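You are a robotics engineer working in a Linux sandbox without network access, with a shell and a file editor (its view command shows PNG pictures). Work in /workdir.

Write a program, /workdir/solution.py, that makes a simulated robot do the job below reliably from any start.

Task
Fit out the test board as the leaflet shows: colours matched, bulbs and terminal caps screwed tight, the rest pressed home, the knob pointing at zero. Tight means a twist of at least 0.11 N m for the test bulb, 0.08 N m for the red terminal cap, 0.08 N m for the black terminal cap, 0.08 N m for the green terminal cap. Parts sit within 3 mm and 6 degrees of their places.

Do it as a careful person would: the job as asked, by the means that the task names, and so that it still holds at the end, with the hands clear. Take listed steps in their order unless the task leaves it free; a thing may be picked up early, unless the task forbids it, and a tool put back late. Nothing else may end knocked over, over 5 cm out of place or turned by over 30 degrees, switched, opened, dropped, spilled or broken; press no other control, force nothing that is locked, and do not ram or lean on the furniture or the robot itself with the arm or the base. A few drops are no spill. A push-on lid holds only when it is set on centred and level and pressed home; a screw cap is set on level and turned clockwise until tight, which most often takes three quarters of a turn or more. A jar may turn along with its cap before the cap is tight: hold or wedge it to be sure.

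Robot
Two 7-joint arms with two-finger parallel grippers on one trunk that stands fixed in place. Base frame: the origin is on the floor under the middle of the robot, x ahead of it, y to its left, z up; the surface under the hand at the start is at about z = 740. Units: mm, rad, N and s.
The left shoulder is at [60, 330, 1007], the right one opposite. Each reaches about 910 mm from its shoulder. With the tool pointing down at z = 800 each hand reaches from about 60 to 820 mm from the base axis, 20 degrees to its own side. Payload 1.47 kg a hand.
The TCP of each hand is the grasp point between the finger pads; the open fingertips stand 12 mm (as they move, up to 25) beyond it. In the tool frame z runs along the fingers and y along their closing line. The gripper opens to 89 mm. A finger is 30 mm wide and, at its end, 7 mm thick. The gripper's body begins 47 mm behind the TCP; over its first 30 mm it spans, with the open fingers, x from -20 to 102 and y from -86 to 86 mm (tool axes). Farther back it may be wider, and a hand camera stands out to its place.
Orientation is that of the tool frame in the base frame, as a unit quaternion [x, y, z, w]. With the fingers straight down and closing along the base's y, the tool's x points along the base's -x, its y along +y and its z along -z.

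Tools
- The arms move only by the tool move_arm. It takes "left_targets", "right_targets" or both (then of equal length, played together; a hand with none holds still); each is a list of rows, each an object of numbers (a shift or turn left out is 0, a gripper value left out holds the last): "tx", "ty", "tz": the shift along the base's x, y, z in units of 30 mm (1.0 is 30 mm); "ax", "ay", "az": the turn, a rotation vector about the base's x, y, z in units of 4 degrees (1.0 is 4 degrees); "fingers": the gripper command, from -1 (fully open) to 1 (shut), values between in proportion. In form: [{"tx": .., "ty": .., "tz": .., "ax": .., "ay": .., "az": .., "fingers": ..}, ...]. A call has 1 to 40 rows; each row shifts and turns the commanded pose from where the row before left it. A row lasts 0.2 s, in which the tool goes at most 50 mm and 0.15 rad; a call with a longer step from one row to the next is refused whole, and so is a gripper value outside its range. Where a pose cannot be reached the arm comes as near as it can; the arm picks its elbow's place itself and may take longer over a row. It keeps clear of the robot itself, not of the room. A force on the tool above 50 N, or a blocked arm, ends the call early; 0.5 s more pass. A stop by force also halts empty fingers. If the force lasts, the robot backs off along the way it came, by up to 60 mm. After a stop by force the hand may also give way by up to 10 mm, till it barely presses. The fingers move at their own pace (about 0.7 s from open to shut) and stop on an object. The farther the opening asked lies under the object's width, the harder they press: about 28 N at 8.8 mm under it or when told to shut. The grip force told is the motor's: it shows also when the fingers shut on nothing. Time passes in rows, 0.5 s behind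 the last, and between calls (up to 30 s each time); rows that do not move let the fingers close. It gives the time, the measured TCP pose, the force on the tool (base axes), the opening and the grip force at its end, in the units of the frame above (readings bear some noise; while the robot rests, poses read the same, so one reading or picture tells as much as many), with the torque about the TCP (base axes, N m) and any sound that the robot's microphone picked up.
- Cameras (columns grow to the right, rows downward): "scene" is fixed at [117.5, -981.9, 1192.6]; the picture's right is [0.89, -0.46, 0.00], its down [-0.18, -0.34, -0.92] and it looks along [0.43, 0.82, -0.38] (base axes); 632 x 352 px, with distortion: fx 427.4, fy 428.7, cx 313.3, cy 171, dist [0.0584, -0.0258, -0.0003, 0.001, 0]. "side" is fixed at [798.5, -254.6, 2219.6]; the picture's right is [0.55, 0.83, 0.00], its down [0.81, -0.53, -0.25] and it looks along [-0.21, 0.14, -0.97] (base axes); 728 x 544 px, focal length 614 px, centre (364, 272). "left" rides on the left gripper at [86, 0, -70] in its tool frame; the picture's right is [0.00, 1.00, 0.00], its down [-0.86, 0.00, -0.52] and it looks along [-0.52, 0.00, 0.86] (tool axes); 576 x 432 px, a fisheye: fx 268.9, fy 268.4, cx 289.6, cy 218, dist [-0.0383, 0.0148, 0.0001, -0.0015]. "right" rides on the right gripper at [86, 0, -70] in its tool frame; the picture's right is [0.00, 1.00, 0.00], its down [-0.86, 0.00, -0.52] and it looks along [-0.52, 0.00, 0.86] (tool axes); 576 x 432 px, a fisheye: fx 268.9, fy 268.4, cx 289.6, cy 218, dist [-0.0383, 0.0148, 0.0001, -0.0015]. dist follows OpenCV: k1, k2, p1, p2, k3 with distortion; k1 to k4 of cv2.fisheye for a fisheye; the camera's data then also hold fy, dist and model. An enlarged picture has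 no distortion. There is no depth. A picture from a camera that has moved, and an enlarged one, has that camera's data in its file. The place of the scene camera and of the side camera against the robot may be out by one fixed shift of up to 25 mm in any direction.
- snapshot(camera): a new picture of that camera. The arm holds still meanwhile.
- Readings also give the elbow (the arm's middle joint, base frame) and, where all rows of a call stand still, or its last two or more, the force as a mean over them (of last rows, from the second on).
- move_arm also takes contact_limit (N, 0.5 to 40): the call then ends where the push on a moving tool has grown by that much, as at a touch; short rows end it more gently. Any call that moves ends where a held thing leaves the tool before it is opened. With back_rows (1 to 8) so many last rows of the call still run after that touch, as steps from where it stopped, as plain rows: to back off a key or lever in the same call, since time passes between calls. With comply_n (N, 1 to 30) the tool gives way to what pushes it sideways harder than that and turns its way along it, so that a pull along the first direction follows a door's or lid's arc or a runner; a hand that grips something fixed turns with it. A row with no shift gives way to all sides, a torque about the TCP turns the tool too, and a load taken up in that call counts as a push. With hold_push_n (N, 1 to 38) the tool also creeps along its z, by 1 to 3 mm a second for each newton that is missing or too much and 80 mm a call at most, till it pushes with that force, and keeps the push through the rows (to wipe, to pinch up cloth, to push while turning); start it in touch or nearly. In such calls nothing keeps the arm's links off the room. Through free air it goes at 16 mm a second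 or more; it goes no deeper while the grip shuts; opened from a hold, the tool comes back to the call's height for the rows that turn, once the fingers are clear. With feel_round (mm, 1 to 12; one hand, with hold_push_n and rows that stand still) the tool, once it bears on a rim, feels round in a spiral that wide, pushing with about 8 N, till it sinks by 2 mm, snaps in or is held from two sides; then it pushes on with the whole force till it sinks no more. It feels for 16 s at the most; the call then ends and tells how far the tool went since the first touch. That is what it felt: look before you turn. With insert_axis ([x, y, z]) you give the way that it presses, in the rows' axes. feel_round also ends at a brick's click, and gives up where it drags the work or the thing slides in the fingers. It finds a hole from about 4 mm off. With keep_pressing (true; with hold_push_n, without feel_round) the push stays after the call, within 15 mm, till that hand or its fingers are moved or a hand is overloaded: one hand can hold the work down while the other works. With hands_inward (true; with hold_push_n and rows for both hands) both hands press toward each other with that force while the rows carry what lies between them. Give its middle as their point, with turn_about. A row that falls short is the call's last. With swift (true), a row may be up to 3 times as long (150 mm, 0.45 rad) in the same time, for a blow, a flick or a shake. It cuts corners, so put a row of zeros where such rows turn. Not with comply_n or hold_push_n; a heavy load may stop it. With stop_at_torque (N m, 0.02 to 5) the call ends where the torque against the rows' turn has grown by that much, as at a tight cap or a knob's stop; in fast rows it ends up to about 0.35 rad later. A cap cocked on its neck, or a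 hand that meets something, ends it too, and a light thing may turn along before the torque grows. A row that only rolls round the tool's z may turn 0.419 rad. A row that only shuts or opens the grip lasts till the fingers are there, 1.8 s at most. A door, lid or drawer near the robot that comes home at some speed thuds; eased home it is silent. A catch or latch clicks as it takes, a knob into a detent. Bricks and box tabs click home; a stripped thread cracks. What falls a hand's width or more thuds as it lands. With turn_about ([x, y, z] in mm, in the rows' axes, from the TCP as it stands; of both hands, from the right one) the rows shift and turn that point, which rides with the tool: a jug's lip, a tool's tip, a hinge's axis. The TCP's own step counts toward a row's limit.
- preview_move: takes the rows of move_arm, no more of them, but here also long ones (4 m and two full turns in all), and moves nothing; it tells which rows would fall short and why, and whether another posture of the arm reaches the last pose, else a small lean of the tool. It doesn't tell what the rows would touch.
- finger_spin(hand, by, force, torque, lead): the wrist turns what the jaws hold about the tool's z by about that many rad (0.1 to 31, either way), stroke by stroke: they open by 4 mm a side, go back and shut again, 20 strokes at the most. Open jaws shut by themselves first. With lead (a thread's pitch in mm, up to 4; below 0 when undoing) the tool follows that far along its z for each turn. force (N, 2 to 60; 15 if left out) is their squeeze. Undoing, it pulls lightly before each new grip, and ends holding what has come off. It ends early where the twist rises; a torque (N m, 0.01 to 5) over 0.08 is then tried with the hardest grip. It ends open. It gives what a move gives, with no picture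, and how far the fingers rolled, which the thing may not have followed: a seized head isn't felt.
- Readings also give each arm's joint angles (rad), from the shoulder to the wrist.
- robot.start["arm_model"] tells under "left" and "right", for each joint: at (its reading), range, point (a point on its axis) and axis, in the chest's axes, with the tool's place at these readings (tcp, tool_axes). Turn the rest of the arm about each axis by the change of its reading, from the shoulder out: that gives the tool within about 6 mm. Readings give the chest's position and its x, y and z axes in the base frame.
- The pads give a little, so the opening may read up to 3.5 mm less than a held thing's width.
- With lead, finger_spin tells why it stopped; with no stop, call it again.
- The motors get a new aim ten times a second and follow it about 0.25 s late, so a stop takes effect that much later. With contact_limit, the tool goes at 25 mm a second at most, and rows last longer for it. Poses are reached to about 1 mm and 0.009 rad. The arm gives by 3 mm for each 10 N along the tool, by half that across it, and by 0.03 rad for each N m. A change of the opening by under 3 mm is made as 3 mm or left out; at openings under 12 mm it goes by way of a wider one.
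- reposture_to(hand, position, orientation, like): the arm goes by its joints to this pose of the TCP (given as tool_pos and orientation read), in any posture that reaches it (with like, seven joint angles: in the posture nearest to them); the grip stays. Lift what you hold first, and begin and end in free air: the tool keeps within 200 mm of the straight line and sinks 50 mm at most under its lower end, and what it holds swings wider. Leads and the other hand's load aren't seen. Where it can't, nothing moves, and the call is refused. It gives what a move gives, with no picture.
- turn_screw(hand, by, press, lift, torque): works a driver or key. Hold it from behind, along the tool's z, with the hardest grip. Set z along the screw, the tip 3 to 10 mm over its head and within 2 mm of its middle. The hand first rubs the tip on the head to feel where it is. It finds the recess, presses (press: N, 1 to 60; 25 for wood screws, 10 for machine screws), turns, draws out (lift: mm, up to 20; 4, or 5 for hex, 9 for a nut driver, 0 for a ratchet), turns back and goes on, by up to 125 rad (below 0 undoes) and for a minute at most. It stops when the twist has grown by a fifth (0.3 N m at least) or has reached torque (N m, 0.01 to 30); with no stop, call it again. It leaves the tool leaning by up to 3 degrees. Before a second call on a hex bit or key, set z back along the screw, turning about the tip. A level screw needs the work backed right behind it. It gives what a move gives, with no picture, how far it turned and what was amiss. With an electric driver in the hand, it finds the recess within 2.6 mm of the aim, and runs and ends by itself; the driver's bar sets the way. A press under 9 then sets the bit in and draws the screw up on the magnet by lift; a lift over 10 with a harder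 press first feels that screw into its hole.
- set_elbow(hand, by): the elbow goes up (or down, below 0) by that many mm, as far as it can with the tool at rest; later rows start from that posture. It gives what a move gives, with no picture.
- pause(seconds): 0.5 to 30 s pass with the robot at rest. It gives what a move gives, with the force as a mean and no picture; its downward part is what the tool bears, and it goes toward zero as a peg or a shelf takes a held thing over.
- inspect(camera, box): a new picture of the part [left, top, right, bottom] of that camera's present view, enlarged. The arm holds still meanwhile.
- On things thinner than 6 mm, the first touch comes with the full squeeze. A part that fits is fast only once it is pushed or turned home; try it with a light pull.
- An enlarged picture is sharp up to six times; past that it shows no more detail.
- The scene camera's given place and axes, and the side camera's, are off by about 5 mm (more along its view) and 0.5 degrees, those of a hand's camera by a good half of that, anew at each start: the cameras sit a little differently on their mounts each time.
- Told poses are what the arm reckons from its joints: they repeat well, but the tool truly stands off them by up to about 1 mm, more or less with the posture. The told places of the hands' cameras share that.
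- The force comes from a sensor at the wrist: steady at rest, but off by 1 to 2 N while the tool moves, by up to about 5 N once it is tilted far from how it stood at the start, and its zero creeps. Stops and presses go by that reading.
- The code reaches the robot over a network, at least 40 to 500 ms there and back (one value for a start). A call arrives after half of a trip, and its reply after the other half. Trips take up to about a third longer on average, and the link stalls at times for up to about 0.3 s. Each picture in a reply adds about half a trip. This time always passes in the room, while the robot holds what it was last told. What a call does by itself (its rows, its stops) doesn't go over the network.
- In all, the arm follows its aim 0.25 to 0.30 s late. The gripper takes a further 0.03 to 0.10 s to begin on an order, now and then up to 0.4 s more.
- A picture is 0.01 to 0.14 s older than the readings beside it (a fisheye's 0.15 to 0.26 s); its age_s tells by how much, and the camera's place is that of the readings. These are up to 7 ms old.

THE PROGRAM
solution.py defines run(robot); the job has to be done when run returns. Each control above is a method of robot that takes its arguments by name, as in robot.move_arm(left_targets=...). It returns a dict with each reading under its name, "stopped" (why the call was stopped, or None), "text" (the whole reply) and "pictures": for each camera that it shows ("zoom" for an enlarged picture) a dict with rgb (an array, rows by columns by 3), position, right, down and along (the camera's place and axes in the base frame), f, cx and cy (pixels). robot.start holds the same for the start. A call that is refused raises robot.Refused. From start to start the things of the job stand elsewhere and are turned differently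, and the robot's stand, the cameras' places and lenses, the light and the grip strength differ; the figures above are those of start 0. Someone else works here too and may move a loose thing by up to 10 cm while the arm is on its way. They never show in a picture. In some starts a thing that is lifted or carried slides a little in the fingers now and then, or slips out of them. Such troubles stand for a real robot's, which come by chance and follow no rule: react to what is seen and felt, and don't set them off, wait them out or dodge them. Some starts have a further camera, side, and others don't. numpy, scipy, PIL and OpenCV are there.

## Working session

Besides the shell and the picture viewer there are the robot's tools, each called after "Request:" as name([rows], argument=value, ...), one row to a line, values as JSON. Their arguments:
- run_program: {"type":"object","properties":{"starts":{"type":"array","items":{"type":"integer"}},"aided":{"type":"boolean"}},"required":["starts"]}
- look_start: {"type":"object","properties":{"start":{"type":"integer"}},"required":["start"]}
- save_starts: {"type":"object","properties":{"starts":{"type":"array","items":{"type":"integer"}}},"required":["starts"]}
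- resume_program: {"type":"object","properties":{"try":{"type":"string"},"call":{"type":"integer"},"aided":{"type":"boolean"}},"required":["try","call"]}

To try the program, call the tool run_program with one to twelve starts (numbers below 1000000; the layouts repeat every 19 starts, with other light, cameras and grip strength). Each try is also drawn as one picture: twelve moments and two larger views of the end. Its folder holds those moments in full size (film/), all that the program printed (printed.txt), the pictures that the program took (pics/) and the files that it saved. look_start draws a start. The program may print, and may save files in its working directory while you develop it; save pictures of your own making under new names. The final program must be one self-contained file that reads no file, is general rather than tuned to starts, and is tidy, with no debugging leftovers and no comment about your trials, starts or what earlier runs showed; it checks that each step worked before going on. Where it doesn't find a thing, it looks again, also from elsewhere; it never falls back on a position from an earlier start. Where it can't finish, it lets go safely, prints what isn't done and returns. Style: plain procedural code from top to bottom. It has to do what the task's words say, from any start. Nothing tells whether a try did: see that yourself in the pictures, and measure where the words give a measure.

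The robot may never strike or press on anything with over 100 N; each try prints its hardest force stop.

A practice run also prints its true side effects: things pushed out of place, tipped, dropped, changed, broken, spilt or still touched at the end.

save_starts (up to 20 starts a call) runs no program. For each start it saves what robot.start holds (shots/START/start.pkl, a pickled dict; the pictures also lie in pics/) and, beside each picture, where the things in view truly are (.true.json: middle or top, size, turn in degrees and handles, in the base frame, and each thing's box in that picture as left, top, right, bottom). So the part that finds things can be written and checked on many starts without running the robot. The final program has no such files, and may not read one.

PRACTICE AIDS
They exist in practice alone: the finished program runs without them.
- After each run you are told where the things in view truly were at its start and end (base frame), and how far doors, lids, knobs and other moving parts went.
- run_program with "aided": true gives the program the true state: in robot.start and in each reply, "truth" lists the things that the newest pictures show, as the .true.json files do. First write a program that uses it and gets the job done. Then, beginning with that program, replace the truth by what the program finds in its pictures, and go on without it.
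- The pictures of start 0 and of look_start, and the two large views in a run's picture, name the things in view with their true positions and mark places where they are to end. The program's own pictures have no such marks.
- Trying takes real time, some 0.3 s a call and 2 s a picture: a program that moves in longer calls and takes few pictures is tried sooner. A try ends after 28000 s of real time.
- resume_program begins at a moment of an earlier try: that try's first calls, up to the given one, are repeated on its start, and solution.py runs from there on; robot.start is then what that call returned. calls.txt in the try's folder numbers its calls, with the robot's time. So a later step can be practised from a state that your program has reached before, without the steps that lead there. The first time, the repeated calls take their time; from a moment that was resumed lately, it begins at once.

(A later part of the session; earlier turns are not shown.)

Request:
run_program(starts=[396,397,398,399,400,401,402,403,404,405,406,413])

```text
start 396: the program ran to its end; ended at 2187 s after 1079 calls; force stops 0; side effects: tb bulb1 broken; picture: runs/058_start396/film.png
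truly, at the start (base frame, mm): test bulb middle [751.0, 330.0, 759.0], turned 10.0 degrees; test bulb middle [624.0, 114.0, 758.0], turned -104.0 degrees; fuse carrier middle [646.0, -94.0, 752.0], turned 78.0 degrees; fuse carrier middle [707.0, -308.0, 752.0], turned -143.0 degrees; black capacitor middle [459.0, 492.0, 752.0], turned 143.0 degrees; shorting link middle [643.0, 289.0, 746.0], turned 166.0 degrees; yellow capacitor middle [299.0, 158.0, 753.0], turned 32.0 degrees; shorting link middle [291.0, 306.0, 746.0], turned 45.0 degrees; blue capacitor middle [560.0, 454.0, 755.0], turned 19.0 degrees; shorting link middle [321.0, 456.0, 746.0], turned -16.0 degrees; red capacitor middle [589.0, 207.0, 756.0], turned -44.0 degrees; shorting link middle [312.0, -56.0, 746.0], turned -119.0 degrees; regulator knob middle [362.0, -332.0, 749.0], turned 149.0 degrees; orange lens middle [358.0, -388.0, 748.0], turned 98.0 degrees; green lens middle [458.0, -411.0, 748.0], turned -162.0 degrees; red terminal cap middle [303.0, -229.0, 749.0], turned -20.0 degrees
truly, at the end (base frame, mm): test bulb middle [549.0, 135.0, 816.0], turned 159.0 degrees; test bulb middle [-8403.0, 84.0, -59965.0], turned -174.0 degrees; fuse carrier middle [547.0, -150.0, 796.0], turned 90.0 degrees; fuse carrier middle [546.0, -95.0, 796.0], turned -90.0 degrees; black capacitor middle [481.0, 143.0, 805.0], turned 90.0 degrees; shorting link middle [416.0, 87.0, 793.0], turned 90.0 degrees; yellow capacitor middle [481.0, 87.0, 807.0], turned -90.0 degrees; shorting link middle [416.0, 31.0, 793.0], turned -90.0 degrees; blue capacitor middle [481.0, 31.0, 808.0], turned 90.0 degrees; shorting link middle [398.0, -25.0, 793.0], turned -89.0 degrees; red capacitor middle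 [481.0, -24.0, 810.0], turned 90.0 degrees; shorting link middle [397.0, 143.0, 793.0], turned 90.0 degrees; regulator knob middle [467.0, -99.0, 786.0], turned -89.0 degrees; orange lens middle [487.0, -161.0, 783.0], turned -51.0 degrees; green lens middle [449.0, -161.0, 783.0], turned -137.0 degrees; red terminal cap middle [401.0, -77.0, 791.0], turned -15.0 degrees
Setback: the bulb is not held as it should be
Setback: the bulb had to be left to find its own rest
Setback: the bulb is not where it was
Setback: the right hand did not get there
Setback: the right hand did not get there
Setback: the right hand did not get there
Not done: bulb

start 397: the program ran to its end; ended at 2113 s after 849 calls; force stops 1, the hardest at 50 N; side effects: none; picture: runs/058_start397/film.png
truly, at the start (base frame, mm): test bulb middle [789.0, 284.0, 759.0], turned 91.0 degrees; test bulb middle [617.0, 212.0, 758.0], turned -83.0 degrees; fuse carrier middle [367.0, -239.0, 752.0], turned 61.0 degrees; fuse carrier middle [560.0, -473.0, 752.0], turned -20.0 degrees; black capacitor middle [347.0, 124.0, 752.0], turned 86.0 degrees; shorting link middle [665.0, 453.0, 746.0], turned -35.0 degrees; yellow capacitor middle [706.0, 120.0, 753.0], turned 145.0 degrees; shorting link middle [510.0, 222.0, 746.0], turned 45.0 degrees; blue capacitor middle [333.0, 269.0, 755.0], turned 84.0 degrees; shorting link middle [422.0, 199.0, 746.0], turned -153.0 degrees; red capacitor middle [482.0, 505.0, 756.0], turned -71.0 degrees; shorting link middle [352.0, 199.0, 746.0], turned 131.0 degrees; regulator knob middle [442.0, -293.0, 749.0], turned -86.0 degrees; orange lens middle [709.0, -174.0, 748.0], turned -172.0 degrees; green lens middle [757.0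, -331.0, 748.0], turned -115.0 degrees; red terminal cap middle [576.0, -210.0, 749.0], turned -11.0 degrees
truly, at the end (base frame, mm): test bulb middle [599.0, 135.0, 816.0], turned -9.0 degrees; test bulb middle [599.0, 55.0, 816.0], turned -17.0 degrees; fuse carrier middle [597.0, -95.0, 796.0], turned 90.0 degrees; fuse carrier middle [596.0, -150.0, 797.0], turned -90.0 degrees; black capacitor middle [531.0, 143.0, 805.0], turned -90.0 degrees; shorting link middle [466.0, 87.0, 793.0], turned 90.0 degrees; yellow capacitor middle [531.0, 87.0, 807.0], turned 90.0 degrees; shorting link middle [466.0, 31.0, 793.0], turned -91.0 degrees; blue capacitor middle [531.0, 31.0, 808.0], turned -90.0 degrees; shorting link middle [448.0, -25.0, 793.0], turned -89.0 degrees; red capacitor middle [531.0, -25.0, 810.0], turned 90.0 degrees; shorting link middle [447.0, 143.0, 793.0], turned -90.0 degrees; regulator knob middle [517.0, -99.0, 786.0], turned -90.0 degrees; orange lens middle [537.0, -161.0, 783.0], turned -171.0 degrees; green lens middle [499.0, -161.0, 783.0], turned -88.0 degrees; red terminal cap middle [451.0, -77.0, 791.0], turned -65.0 degrees
Setback: the link had to be dragged free
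Setback: the link had to be dragged free
Setback: the blue capacitor did not go in
The board is fitted out.

start 398: the program ran to its end; ended at 2233 s after 899 calls; force stops 0; side effects: none; picture: runs/058_start398/film.png
truly, at the start (base frame, mm): test bulb middle [710.0, 425.0, 782.0], turned -90.0 degrees; test bulb middle [710.0, 335.0, 782.0], turned -90.0 degrees; fuse carrier middle [771.0, -432.0, 752.0], turned -105.0 degrees; fuse carrier middle [519.0, -215.0, 752.0], turned -79.0 degrees; black capacitor middle [812.0, 228.0, 752.0], turned -24.0 degrees; shorting link middle [451.0, 297.0, 746.0], turned -47.0 degrees; yellow capacitor middle [477.0, 78.0, 753.0], turned 162.0 degrees; shorting link middle [809.0, 388.0, 746.0], turned -24.0 degrees; blue capacitor middle [458.0, 167.0, 755.0], turned 97.0 degrees; shorting link middle [876.0, 300.0, 746.0], turned -101.0 degrees; red capacitor middle [646.0, 270.0, 756.0], turned 78.0 degrees; shorting link middle [543.0, 257.0, 746.0], turned -155.0 degrees; regulator knob middle [604.0, -284.0, 749.0], turned -98.0 degrees; orange lens middle [817.0, -279.0, 748.0], turned -88.0 degrees; green lens middle [592.0, -184.0, 748.0], turned 124.0 degrees; red terminal cap middle [455.0, -105.0, 749.0], turned 139.0 degrees
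truly, at the end (base frame, mm): test bulb middle [699.0, 105.0, 816.0], turned -56.0 degrees; test bulb middle [699.0, 185.0, 816.0], turned -81.0 degrees; fuse carrier middle [696.0, -100.0, 796.0], turned 90.0 degrees; fuse carrier middle [696.0, -45.0, 796.0], turned 90.0 degrees; black capacitor middle [631.0, 194.0, 805.0], turned -90.0 degrees; shorting link middle [547.0, 193.0, 793.0], turned -91.0 degrees; yellow capacitor middle [631.0, 137.0, 807.0], turned -90.0 degrees; shorting link middle [566.0, 137.0, 793.0], turned -90.0 degrees; blue capacitor middle [631.0, 81.0, 808.0], turned -90.0 degrees; shorting link middle [547.0, 25.0, 793.0], turned 90.0 degrees; red capacitor middle [631.0, 26.0, 810.0], turned -90.0 degrees; shorting link middle [566.0, 81.0, 793.0], turned -90.0 degrees; regulator knob middle [617.0, -49.0, 786.0], turned -90.0 degrees; orange lens middle [637.0, -111.0, 783.0], turned -29.0 degrees; green lens middle [599.0, -111.0, 783.0], turned 86.0 degrees; red terminal cap middle [551.0, -27.0, 791.0], turned 148.0 degrees
Setback: the link had to be dragged free
Setback: the black capacitor could not be picked up
Setback: the red capacitor did not go in
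The board is fitted out.

start 399: the program ran to its end; ended at 1994 s after 791 calls; force stops 0; side effects: none; picture: runs/058_start399/film.png
truly, at the start (base frame, mm): test bulb middle [682.0, 314.0, 759.0], turned 134.0 degrees; test bulb middle [727.0, 92.0, 759.0], turned 22.0 degrees; fuse carrier middle [353.0, -230.0, 752.0], turned 28.0 degrees; fuse carrier middle [809.0, -402.0, 752.0], turned -63.0 degrees; black capacitor middle [352.0, 219.0, 752.0], turned 66.0 degrees; shorting link middle [377.0, -90.0, 746.0], turned 131.0 degrees; yellow capacitor middle [750.0, 236.0, 753.0], turned -98.0 degrees; shorting link middle [383.0, 406.0, 746.0], turned 158.0 degrees; blue capacitor middle [312.0, 41.0, 755.0], turned 123.0 degrees; shorting link middle [584.0, 431.0, 746.0], turned 65.0 degrees; red capacitor middle [533.0, 172.0, 756.0], turned 55.0 degrees; shorting link middle [512.0, 399.0, 746.0], turned 169.0 degrees; regulator knob middle [403.0, -356.0, 749.0], turned -16.0 degrees; orange lens middle [678.0, -295.0, 748.0], turned -98.0 degrees; green lens middle [505.0, -600.0, 748.0], turned -159.0 degrees; red terminal cap middle [533.0, -312.0, 749.0], turned 167.0 degrees
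truly, at the end (base frame, mm): test bulb middle [599.0, 85.0, 816.0], turned 60.0 degrees; test bulb middle [599.0, 5.0, 816.0], turned 20.0 degrees; fuse carrier middle [597.0, -145.0, 796.0], turned 90.0 degrees; fuse carrier middle [596.0, -200.0, 796.0], turned 90.0 degrees; black capacitor middle [531.0, 93.0, 805.0], turned -90.0 degrees; shorting link middle [466.0, 37.0, 793.0], turned -90.0 degrees; yellow capacitor middle [531.0, 37.0, 807.0], turned 90.0 degrees; shorting link middle [448.0, -75.0, 793.0], turned 90.0 degrees; blue capacitor middle [531.0, -18.0, 808.0], turned -90.0 degrees; shorting link middle [447.0, 93.0, 793.0], turned 90.0 degrees; red capacitor middle [531.0, -74.0, 810.0], turned -90.0 degrees; shorting link middle [467.0, -19.0, 793.0], turned 90.0 degrees; regulator knob middle [517.0, -149.0, 786.0], turned -90.0 degrees; orange lens middle [537.0, -211.0, 783.0], turned -99.0 degrees; green lens middle [499.0, -211.0, 783.0], turned 79.0 degrees; red terminal cap middle [451.0, -127.0, 791.0], turned 172.0 degrees
The board is fitted out.

start 400: the program ran to its end; ended at 1872 s after 842 calls; force stops 0; side effects: none; picture: runs/058_start400/film.png
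truly, at the start (base frame, mm): test bulb middle [853.0, 258.0, 759.0], turned 64.0 degrees; test bulb middle [779.0, 150.0, 759.0], turned -40.0 degrees; fuse carrier middle [553.0, -390.0, 752.0], turned 111.0 degrees; fuse carrier middle [467.0, -291.0, 752.0], turned -52.0 degrees; black capacitor middle [699.0, 126.0, 752.0], turned -105.0 degrees; shorting link middle [447.0, 69.0, 746.0], turned -75.0 degrees; yellow capacitor middle [601.0, 135.0, 753.0], turned 96.0 degrees; shorting link middle [778.0, 391.0, 746.0], turned 28.0 degrees; blue capacitor middle [813.0, 38.0, 755.0], turned 149.0 degrees; shorting link middle [564.0, 402.0, 746.0], turned -123.0 degrees; red capacitor middle [441.0, 185.0, 756.0], turned -59.0 degrees; shorting link middle [543.0, 107.0, 746.0], turned -98.0 degrees; regulator knob middle [512.0, -465.0, 749.0], turned -40.0 degrees; orange lens middle [597.0, -490.0, 748.0], turned -23.0 degrees; green lens middle [622.0, -579.0, 748.0], turned 117.0 degrees; red terminal cap middle [586.0, -308.0, 749.0], turned -104.0 degrees
truly, at the end (base frame, mm): test bulb middle [699.0, 35.0, 816.0], turned -176.0 degrees; test bulb middle [699.0, -45.0, 816.0], turned 96.0 degrees; fuse carrier middle [697.0, -195.0, 796.0], turned 90.0 degrees; fuse carrier middle [697.0, -250.0, 796.0], turned 90.0 degrees; black capacitor middle [631.0, 43.0, 805.0], turned 90.0 degrees; shorting link middle [547.0, 43.0, 793.0], turned 90.0 degrees; yellow capacitor middle [631.0, -13.0, 807.0], turned 90.0 degrees; shorting link middle [548.0, -125.0, 793.0], turned 90.0 degrees; blue capacitor middle [631.0, -68.0, 808.0], turned 90.0 degrees; shorting link middle [567.0, -13.0, 793.0], turned 90.0 degrees; red capacitor middle [631.0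, -125.0, 810.0], turned 90.0 degrees; shorting link middle [567.0, -69.0, 793.0], turned 90.0 degrees; regulator knob middle [617.0, -199.0, 786.0], turned -90.0 degrees; orange lens middle [637.0, -261.0, 783.0], turned 6.0 degrees; green lens middle [599.0, -261.0, 783.0], turned 175.0 degrees; red terminal cap middle [551.0, -177.0, 791.0], turned 25.0 degrees
The board is fitted out.

start 401: the program ran to its end; ended at 2035 s after 862 calls; force stops 0; side effects: none; picture: runs/058_start401/film.png
truly, at the start (base frame, mm): test bulb middle [674.0, 182.0, 759.0], turned 100.0 degrees; test bulb middle [634.0, 134.0, 759.0], turned 165.0 degrees; fuse carrier middle [639.0, -200.0, 752.0], turned -176.0 degrees; fuse carrier middle [678.0, -336.0, 752.0], turned 30.0 degrees; black capacitor middle [338.0, 50.0, 752.0], turned -125.0 degrees; shorting link middle [295.0, 349.0, 746.0], turned 68.0 degrees; yellow capacitor middle [532.0, 101.0, 753.0], turned 68.0 degrees; shorting link middle [670.0, 354.0, 746.0], turned -30.0 degrees; blue capacitor middle [323.0, -29.0, 755.0], turned -160.0 degrees; shorting link middle [293.0, -239.0, 746.0], turned -26.0 degrees; red capacitor middle [664.0, 40.0, 756.0], turned 143.0 degrees; shorting link middle [646.0, -42.0, 746.0], turned -165.0 degrees; regulator knob middle [380.0, -356.0, 749.0], turned -111.0 degrees; orange lens middle [737.0, -464.0, 748.0], turned 165.0 degrees; green lens middle [400.0, -501.0, 748.0], turned 86.0 degrees; red terminal cap middle [431.0, -308.0, 749.0], turned 144.0 degrees
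truly, at the end (base frame, mm): test bulb middle [549.0, -45.0, 816.0], turned -24.0 degrees; test bulb middle [549.0, 35.0, 816.0], turned 16.0 degrees; fuse carrier middle [546.0, -250.0, 797.0], turned 90.0 degrees; fuse carrier middle [547.0, -195.0, 797.0], turned 90.0 degrees; black capacitor middle [481.0, 43.0, 805.0], turned -90.0 degrees; shorting link middle [417.0, -69.0, 793.0], turned -91.0 degrees; yellow capacitor middle [481.0, -13.0, 807.0], turned -90.0 degrees; shorting link middle [417.0, -13.0, 793.0], turned 90.0 degrees; blue capacitor middle [481.0, -68.0, 808.0], turned -90.0 degrees; shorting link middle [397.0, 43.0, 793.0], turned 90.0 degrees; red capacitor middle [481.0, -125.0, 810.0], turned 90.0 degrees; shorting link middle [398.0, -125.0, 793.0], turned 90.0 degrees; regulator knob middle [467.0, -199.0, 786.0], turned -91.0 degrees; orange lens middle [487.0, -261.0, 783.0], turned -162.0 degrees; green lens middle [449.0, -261.0, 783.0], turned 117.0 degrees; red terminal cap middle [401.0, -177.0, 791.0], turned -89.0 degrees
Setback: the link had to be left to find its own rest
Setback: the red terminal cap could not be picked up
Setback: the green terminal cap slipped out of the fingers
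The board is fitted out.

start 402: the program ran to its end; ended at 1928 s after 783 calls; force stops 1, the hardest at 50 N; side effects: none; picture: runs/058_start402/film.png
truly, at the start (base frame, mm): test bulb middle [729.0, 316.0, 759.0], turned -168.0 degrees; test bulb middle [610.0, 185.0, 782.0], turned -90.0 degrees; fuse carrier middle [427.0, -464.0, 752.0], turned 122.0 degrees; fuse carrier middle [593.0, -575.0, 752.0], turned -87.0 degrees; black capacitor middle [461.0, 410.0, 752.0], turned 97.0 degrees; shorting link middle [746.0, 179.0, 746.0], turned 119.0 degrees; yellow capacitor middle [327.0, 50.0, 753.0], turned 143.0 degrees; shorting link middle [579.0, 339.0, 746.0], turned 112.0 degrees; blue capacitor middle [463.0, 107.0, 755.0], turned -89.0 degrees; shorting link middle [371.0, 385.0, 746.0], turned -159.0 degrees; red capacitor middle [321.0, 257.0, 756.0], turned 27.0 degrees; shorting link middle [334.0, 146.0, 746.0], turned -152.0 degrees; regulator knob middle [504.0, -447.0, 749.0], turned -100.0 degrees; orange lens middle [380.0, -372.0, 748.0], turned -155.0 degrees; green lens middle [376.0, -334.0, 748.0], turned 146.0 degrees; red terminal cap middle [347.0, -285.0, 749.0], turned 33.0 degrees
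truly, at the end (base frame, mm): test bulb middle [599.0, -45.0, 816.0], turned 38.0 degrees; test bulb middle [599.0, 35.0, 816.0], turned -86.0 degrees; fuse carrier middle [597.0, -195.0, 796.0], turned 90.0 degrees; fuse carrier middle [596.0, -250.0, 796.0], turned 90.0 degrees; black capacitor middle [531.0, 43.0, 805.0], turned 90.0 degrees; shorting link middle [467.0, -69.0, 793.0], turned 90.0 degrees; yellow capacitor middle [531.0, -13.0, 807.0], turned 90.0 degrees; shorting link middle [447.0, 43.0, 793.0], turned 90.0 degrees; blue capacitor middle [531.0, -69.0, 808.0], turned 90.0 degrees; shorting link middle [448.0, -125.0, 793.0], turned -90.0 degrees; red capacitor middle [531.0, -124.0, 810.0], turned -90.0 degrees; shorting link middle [467.0, -13.0, 793.0], turned -90.0 degrees; regulator knob middle [517.0, -199.0, 786.0], turned -91.0 degrees; orange lens middle [537.0, -261.0, 783.0], turned 146.0 degrees; green lens middle [499.0, -261.0, 783.0], turned 144.0 degrees; red terminal cap middle [451.0, -177.0, 791.0], turned 38.0 degrees
The board is fitted out.

start 403: the program ran to its end; ended at 2132 s after 847 calls; force stops 0; side effects: none; picture: runs/058_start403/film.png
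truly, at the start (base frame, mm): test bulb middle [739.0, 418.0, 764.0], turned -38.0 degrees; test bulb middle [852.0, 343.0, 759.0], turned -13.0 degrees; fuse carrier middle [683.0, -298.0, 754.0], turned -8.0 degrees; fuse carrier middle [404.0, -207.0, 752.0], turned -79.0 degrees; black capacitor middle [527.0, 312.0, 752.0], turned -75.0 degrees; shorting link middle [431.0, 601.0, 746.0], turned -40.0 degrees; yellow capacitor middle [667.0, 313.0, 753.0], turned 68.0 degrees; shorting link middle [513.0, 562.0, 746.0], turned -14.0 degrees; blue capacitor middle [715.0, 289.0, 755.0], turned 84.0 degrees; shorting link middle [652.0, 588.0, 746.0], turned 155.0 degrees; red capacitor middle [755.0, 544.0, 756.0], turned -58.0 degrees; shorting link middle [404.0, 267.0, 746.0], turned -24.0 degrees; regulator knob middle [476.0, -164.0, 749.0], turned -113.0 degrees; orange lens middle [394.0, -23.0, 748.0], turned -81.0 degrees; green lens middle [664.0, -378.0, 748.0], turned 96.0 degrees; red terminal cap middle [411.0, -102.0, 749.0], turned 99.0 degrees
truly, at the end (base frame, mm): test bulb middle [649.0, 235.0, 816.0], turned 18.0 degrees; test bulb middle [649.0, 155.0, 816.0], turned -31.0 degrees; fuse carrier middle [646.0, -50.0, 796.0], turned 90.0 degrees; fuse carrier middle [647.0, 5.0, 796.0], turned -90.0 degrees; black capacitor middle [581.0, 243.0, 805.0], turned 90.0 degrees; shorting link middle [517.0, 187.0, 793.0], turned 90.0 degrees; yellow capacitor middle [581.0, 186.0, 807.0], turned -90.0 degrees; shorting link middle [497.0, 243.0, 793.0], turned 90.0 degrees; blue capacitor middle [581.0, 131.0, 808.0], turned -90.0 degrees; shorting link middle [517.0, 131.0, 793.0], turned 90.0 degrees; red capacitor middle [581.0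, 74.0, 810.0], turned -90.0 degrees; shorting link middle [497.0, 75.0, 793.0], turned -90.0 degrees; regulator knob middle [567.0, 1.0, 786.0], turned -90.0 degrees; orange lens middle [587.0, -61.0, 783.0], turned -79.0 degrees; green lens middle [549.0, -61.0, 783.0], turned 124.0 degrees; red terminal cap middle [501.0, 23.0, 791.0], turned 102.0 degrees
Setback: the red capacitor is not where it was
The board is fitted out.

start 404: the program ran to its end; ended at 1703 s after 827 calls; force stops 0; side effects: none; picture: runs/058_start404/film.png
truly, at the start (base frame, mm): test bulb middle [701.0, 327.0, 759.0], turned 106.0 degrees; test bulb middle [612.0, 217.0, 759.0], turned 49.0 degrees; fuse carrier middle [585.0, -514.0, 752.0], turned 58.0 degrees; fuse carrier middle [344.0, -332.0, 752.0], turned 151.0 degrees; black capacitor middle [740.0, 197.0, 752.0], turned -163.0 degrees; shorting link middle [360.0, 101.0, 746.0], turned 61.0 degrees; yellow capacitor middle [683.0, 418.0, 753.0], turned -89.0 degrees; shorting link middle [416.0, 216.0, 746.0], turned -34.0 degrees; blue capacitor middle [363.0, 13.0, 755.0], turned 95.0 degrees; shorting link middle [392.0, 478.0, 746.0], turned -146.0 degrees; red capacitor middle [526.0, 497.0, 756.0], turned 111.0 degrees; shorting link middle [342.0, 388.0, 746.0], turned 121.0 degrees; regulator knob middle [484.0, -317.0, 749.0], turned 73.0 degrees; orange lens middle [360.0, -89.0, 748.0], turned -173.0 degrees; green lens middle [573.0, -239.0, 748.0], turned -157.0 degrees; red terminal cap middle [347.0, -252.0, 749.0], turned 175.0 degrees
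truly, at the end (base frame, mm): test bulb middle [599.0, 135.0, 816.0], turned -62.0 degrees; test bulb middle [599.0, 55.0, 816.0], turned 55.0 degrees; fuse carrier middle [597.0, -150.0, 796.0], turned -90.0 degrees; fuse carrier middle [596.0, -95.0, 796.0], turned 90.0 degrees; black capacitor middle [531.0, 143.0, 805.0], turned 90.0 degrees; shorting link middle [447.0, 143.0, 793.0], turned -91.0 degrees; yellow capacitor middle [531.0, 88.0, 807.0], turned 90.0 degrees; shorting link middle [466.0, 31.0, 793.0], turned -90.0 degrees; blue capacitor middle [531.0, 31.0, 808.0], turned 90.0 degrees; shorting link middle [466.0, 87.0, 793.0], turned 89.0 degrees; red capacitor middle [531.0, -25.0, 810.0], turned 90.0 degrees; shorting link middle [448.0, -25.0, 793.0], turned -90.0 degrees; regulator knob middle [517.0, -99.0, 786.0], turned -90.0 degrees; orange lens middle [537.0, -161.0, 783.0], turned -83.0 degrees; green lens middle [499.0, -161.0, 783.0], turned 172.0 degrees; red terminal cap middle [451.0, -77.0, 791.0], turned 176.0 degrees
Setback: the bulb has to be taken otherwise
Setback: the link has to be taken otherwise
Setback: the black terminal cap could not be picked up
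The board is fitted out.

start 405: the program ran to its end; ended at 1776 s after 820 calls; force stops 0; side effects: none; picture: runs/058_start405/film.png
truly, at the start (base frame, mm): test bulb middle [560.0, 325.0, 782.0], turned -90.0 degrees; test bulb middle [701.0, 272.0, 759.0], turned 29.0 degrees; fuse carrier middle [311.0, -230.0, 752.0], turned 30.0 degrees; fuse carrier middle [536.0, -513.0, 752.0], turned 99.0 degrees; black capacitor middle [521.0, 432.0, 752.0], turned 160.0 degrees; shorting link middle [413.0, 159.0, 746.0], turned -106.0 degrees; yellow capacitor middle [305.0, 408.0, 753.0], turned 61.0 degrees; shorting link middle [288.0, 307.0, 746.0], turned 1.0 degrees; blue capacitor middle [440.0, 423.0, 755.0], turned 139.0 degrees; shorting link middle [699.0, 142.0, 746.0], turned 92.0 degrees; red capacitor middle [311.0, 151.0, 756.0], turned -118.0 degrees; shorting link middle [243.0, -94.0, 746.0], turned -173.0 degrees; regulator knob middle [356.0, -385.0, 749.0], turned -116.0 degrees; orange lens middle [542.0, -286.0, 748.0], turned 175.0 degrees; green lens middle [295.0, -379.0, 748.0], turned 96.0 degrees; red terminal cap middle [381.0, -297.0, 749.0], turned 61.0 degrees
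truly, at the end (base frame, mm): test bulb middle [549.0, 85.0, 816.0], turned -112.0 degrees; test bulb middle [549.0, 5.0, 816.0], turned 9.0 degrees; fuse carrier middle [546.0, -145.0, 796.0], turned 90.0 degrees; fuse carrier middle [547.0, -200.0, 796.0], turned -90.0 degrees; black capacitor middle [481.0, 93.0, 805.0], turned 90.0 degrees; shorting link middle [398.0, -75.0, 793.0], turned -89.0 degrees; yellow capacitor middle [481.0, 38.0, 807.0], turned -90.0 degrees; shorting link middle [417.0, -19.0, 793.0], turned -89.0 degrees; blue capacitor middle [481.0, -19.0, 808.0], turned 90.0 degrees; shorting link middle [416.0, 37.0, 793.0], turned 90.0 degrees; red capacitor middle [481.0, -75.0, 810.0], turned -90.0 degrees; shorting link middle [397.0, 93.0, 793.0], turned 90.0 degrees; regulator knob middle [467.0, -149.0, 786.0], turned -91.0 degrees; orange lens middle [487.0, -211.0, 783.0], turned 175.0 degrees; green lens middle [449.0, -211.0, 783.0], turned 97.0 degrees; red terminal cap middle [401.0, -127.0, 791.0], turned 64.0 degrees
Setback: the link could not be picked up
Setback: the green lens has to be taken otherwise
Setback: the green lens had to be dragged free
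The board is fitted out.

start 406: the program ran to its end; ended at 2003 s after 1005 calls; force stops 0; side effects: tb capacitor blue on the floor; picture: runs/058_start406/film.png
truly, at the start (base frame, mm): test bulb middle [739.0, 583.0, 759.0], turned -154.0 degrees; test bulb middle [660.0, 385.0, 782.0], turned -90.0 degrees; fuse carrier middle [745.0, -139.0, 752.0], turned -22.0 degrees; fuse carrier middle [628.0, -386.0, 752.0], turned -176.0 degrees; black capacitor middle [396.0, 461.0, 752.0], turned -71.0 degrees; shorting link middle [414.0, 299.0, 746.0], turned -102.0 degrees; yellow capacitor middle [419.0, 52.0, 753.0], turned -97.0 degrees; shorting link middle [378.0, 384.0, 746.0], turned 44.0 degrees; blue capacitor middle [425.0, 225.0, 755.0], turned -111.0 degrees; shorting link middle [731.0, 328.0, 746.0], turned 74.0 degrees; red capacitor middle [468.0, 553.0, 756.0], turned 127.0 degrees; shorting link middle [727.0, 175.0, 746.0], turned 143.0 degrees; regulator knob middle [542.0, -297.0, 749.0], turned 94.0 degrees; orange lens middle [496.0, -252.0, 748.0], turned 27.0 degrees; green lens middle [447.0, -162.0, 748.0], turned 74.0 degrees; red terminal cap middle [415.0, -209.0, 749.0], turned -72.0 degrees
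truly, at the end (base frame, mm): test bulb middle [649.0, 155.0, 816.0], turned -152.0 degrees; test bulb middle [649.0, 235.0, 816.0], turned -82.0 degrees; fuse carrier middle [646.0, -50.0, 796.0], turned 90.0 degrees; fuse carrier middle [647.0, 5.0, 796.0], turned -90.0 degrees; black capacitor middle [581.0, 243.0, 805.0], turned 90.0 degrees; shorting link middle [497.0, 243.0, 793.0], turned 90.0 degrees; yellow capacitor middle [581.0, 187.0, 807.0], turned -90.0 degrees; shorting link middle [516.0, 187.0, 793.0], turned 90.0 degrees; blue capacitor middle [-2.0, 718.0, 15.0], turned -171.0 degrees; shorting link middle [516.0, 131.0, 793.0], turned -90.0 degrees; red capacitor middle [581.0, 75.0, 810.0], turned 90.0 degrees; shorting link middle [497.0, 75.0, 793.0], turned -91.0 degrees; regulator knob middle [567.0, 1.0, 786.0], turned -89.0 degrees; orange lens middle [587.0, -61.0, 783.0], turned 56.0 degrees; green lens middle [549.0, -61.0, 783.0], turned 105.0 degrees; red terminal cap middle [501.0, 23.0, 791.0], turned -38.0 degrees
Setback: the right hand was stopped on its way
Setback: the blue capacitor slipped out of the fingers
Not done: blue capacitor

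start 413: the program ran to its end; ended at 2329 s after 947 calls; force stops 0; side effects: none; picture: runs/058_start413/film.png
truly, at the start (base frame, mm): test bulb middle [718.0, 431.0, 759.0], turned 6.0 degrees; test bulb middle [679.0, 300.0, 758.0], turned -49.0 degrees; fuse carrier middle [652.0, -396.0, 754.0], turned -126.0 degrees; fuse carrier middle [561.0, -314.0, 752.0], turned -115.0 degrees; black capacitor middle [661.0, 255.0, 776.0], turned -160.0 degrees; shorting link middle [518.0, 167.0, 746.0], turned -114.0 degrees; yellow capacitor middle [382.0, -159.0, 753.0], turned 72.0 degrees; shorting link middle [680.0, 175.0, 746.0], turned 110.0 degrees; blue capacitor middle [415.0, 161.0, 755.0], turned -151.0 degrees; shorting link middle [333.0, 246.0, 746.0], turned -36.0 degrees; red capacitor middle [358.0, 79.0, 756.0], turned -7.0 degrees; shorting link middle [395.0, 420.0, 746.0], turned -110.0 degrees; regulator knob middle [561.0, -407.0, 749.0], turned -61.0 degrees; orange lens middle [608.0, -517.0, 748.0], turned -158.0 degrees; green lens middle [472.0, -593.0, 748.0], turned 92.0 degrees; red terminal cap middle [476.0, -266.0, 749.0], turned 6.0 degrees
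truly, at the end (base frame, mm): test bulb middle [599.0, 5.0, 816.0], turned 55.0 degrees; test bulb middle [599.0, 85.0, 816.0], turned 165.0 degrees; fuse carrier middle [597.0, -200.0, 796.0], turned 90.0 degrees; fuse carrier middle [597.0, -145.0, 797.0], turned -90.0 degrees; black capacitor middle [531.0, 93.0, 805.0], turned 90.0 degrees; shorting link middle [448.0, -75.0, 793.0], turned -90.0 degrees; yellow capacitor middle [531.0, 37.0, 807.0], turned 90.0 degrees; shorting link middle [466.0, 37.0, 793.0], turned 90.0 degrees; blue capacitor middle [531.0, -19.0, 808.0], turned -90.0 degrees; shorting link middle [447.0, 93.0, 793.0], turned -91.0 degrees; red capacitor middle [531.0, -75.0, 810.0], turned -90.0 degrees; shorting link middle [467.0, -19.0, 793.0], turned 90.0 degrees; regulator knob middle [517.0, -149.0, 786.0], turned -90.0 degrees; orange lens middle [537.0, -211.0, 783.0], turned -98.0 degrees; green lens middle [499.0, -211.0, 783.0], turned 2.0 degrees; red terminal cap middle [451.0, -127.0, 791.0], turned -35.0 degrees
Setback: the blue capacitor did not go in
Setback: the link slipped out of the fingers
The board is fitted out.
```

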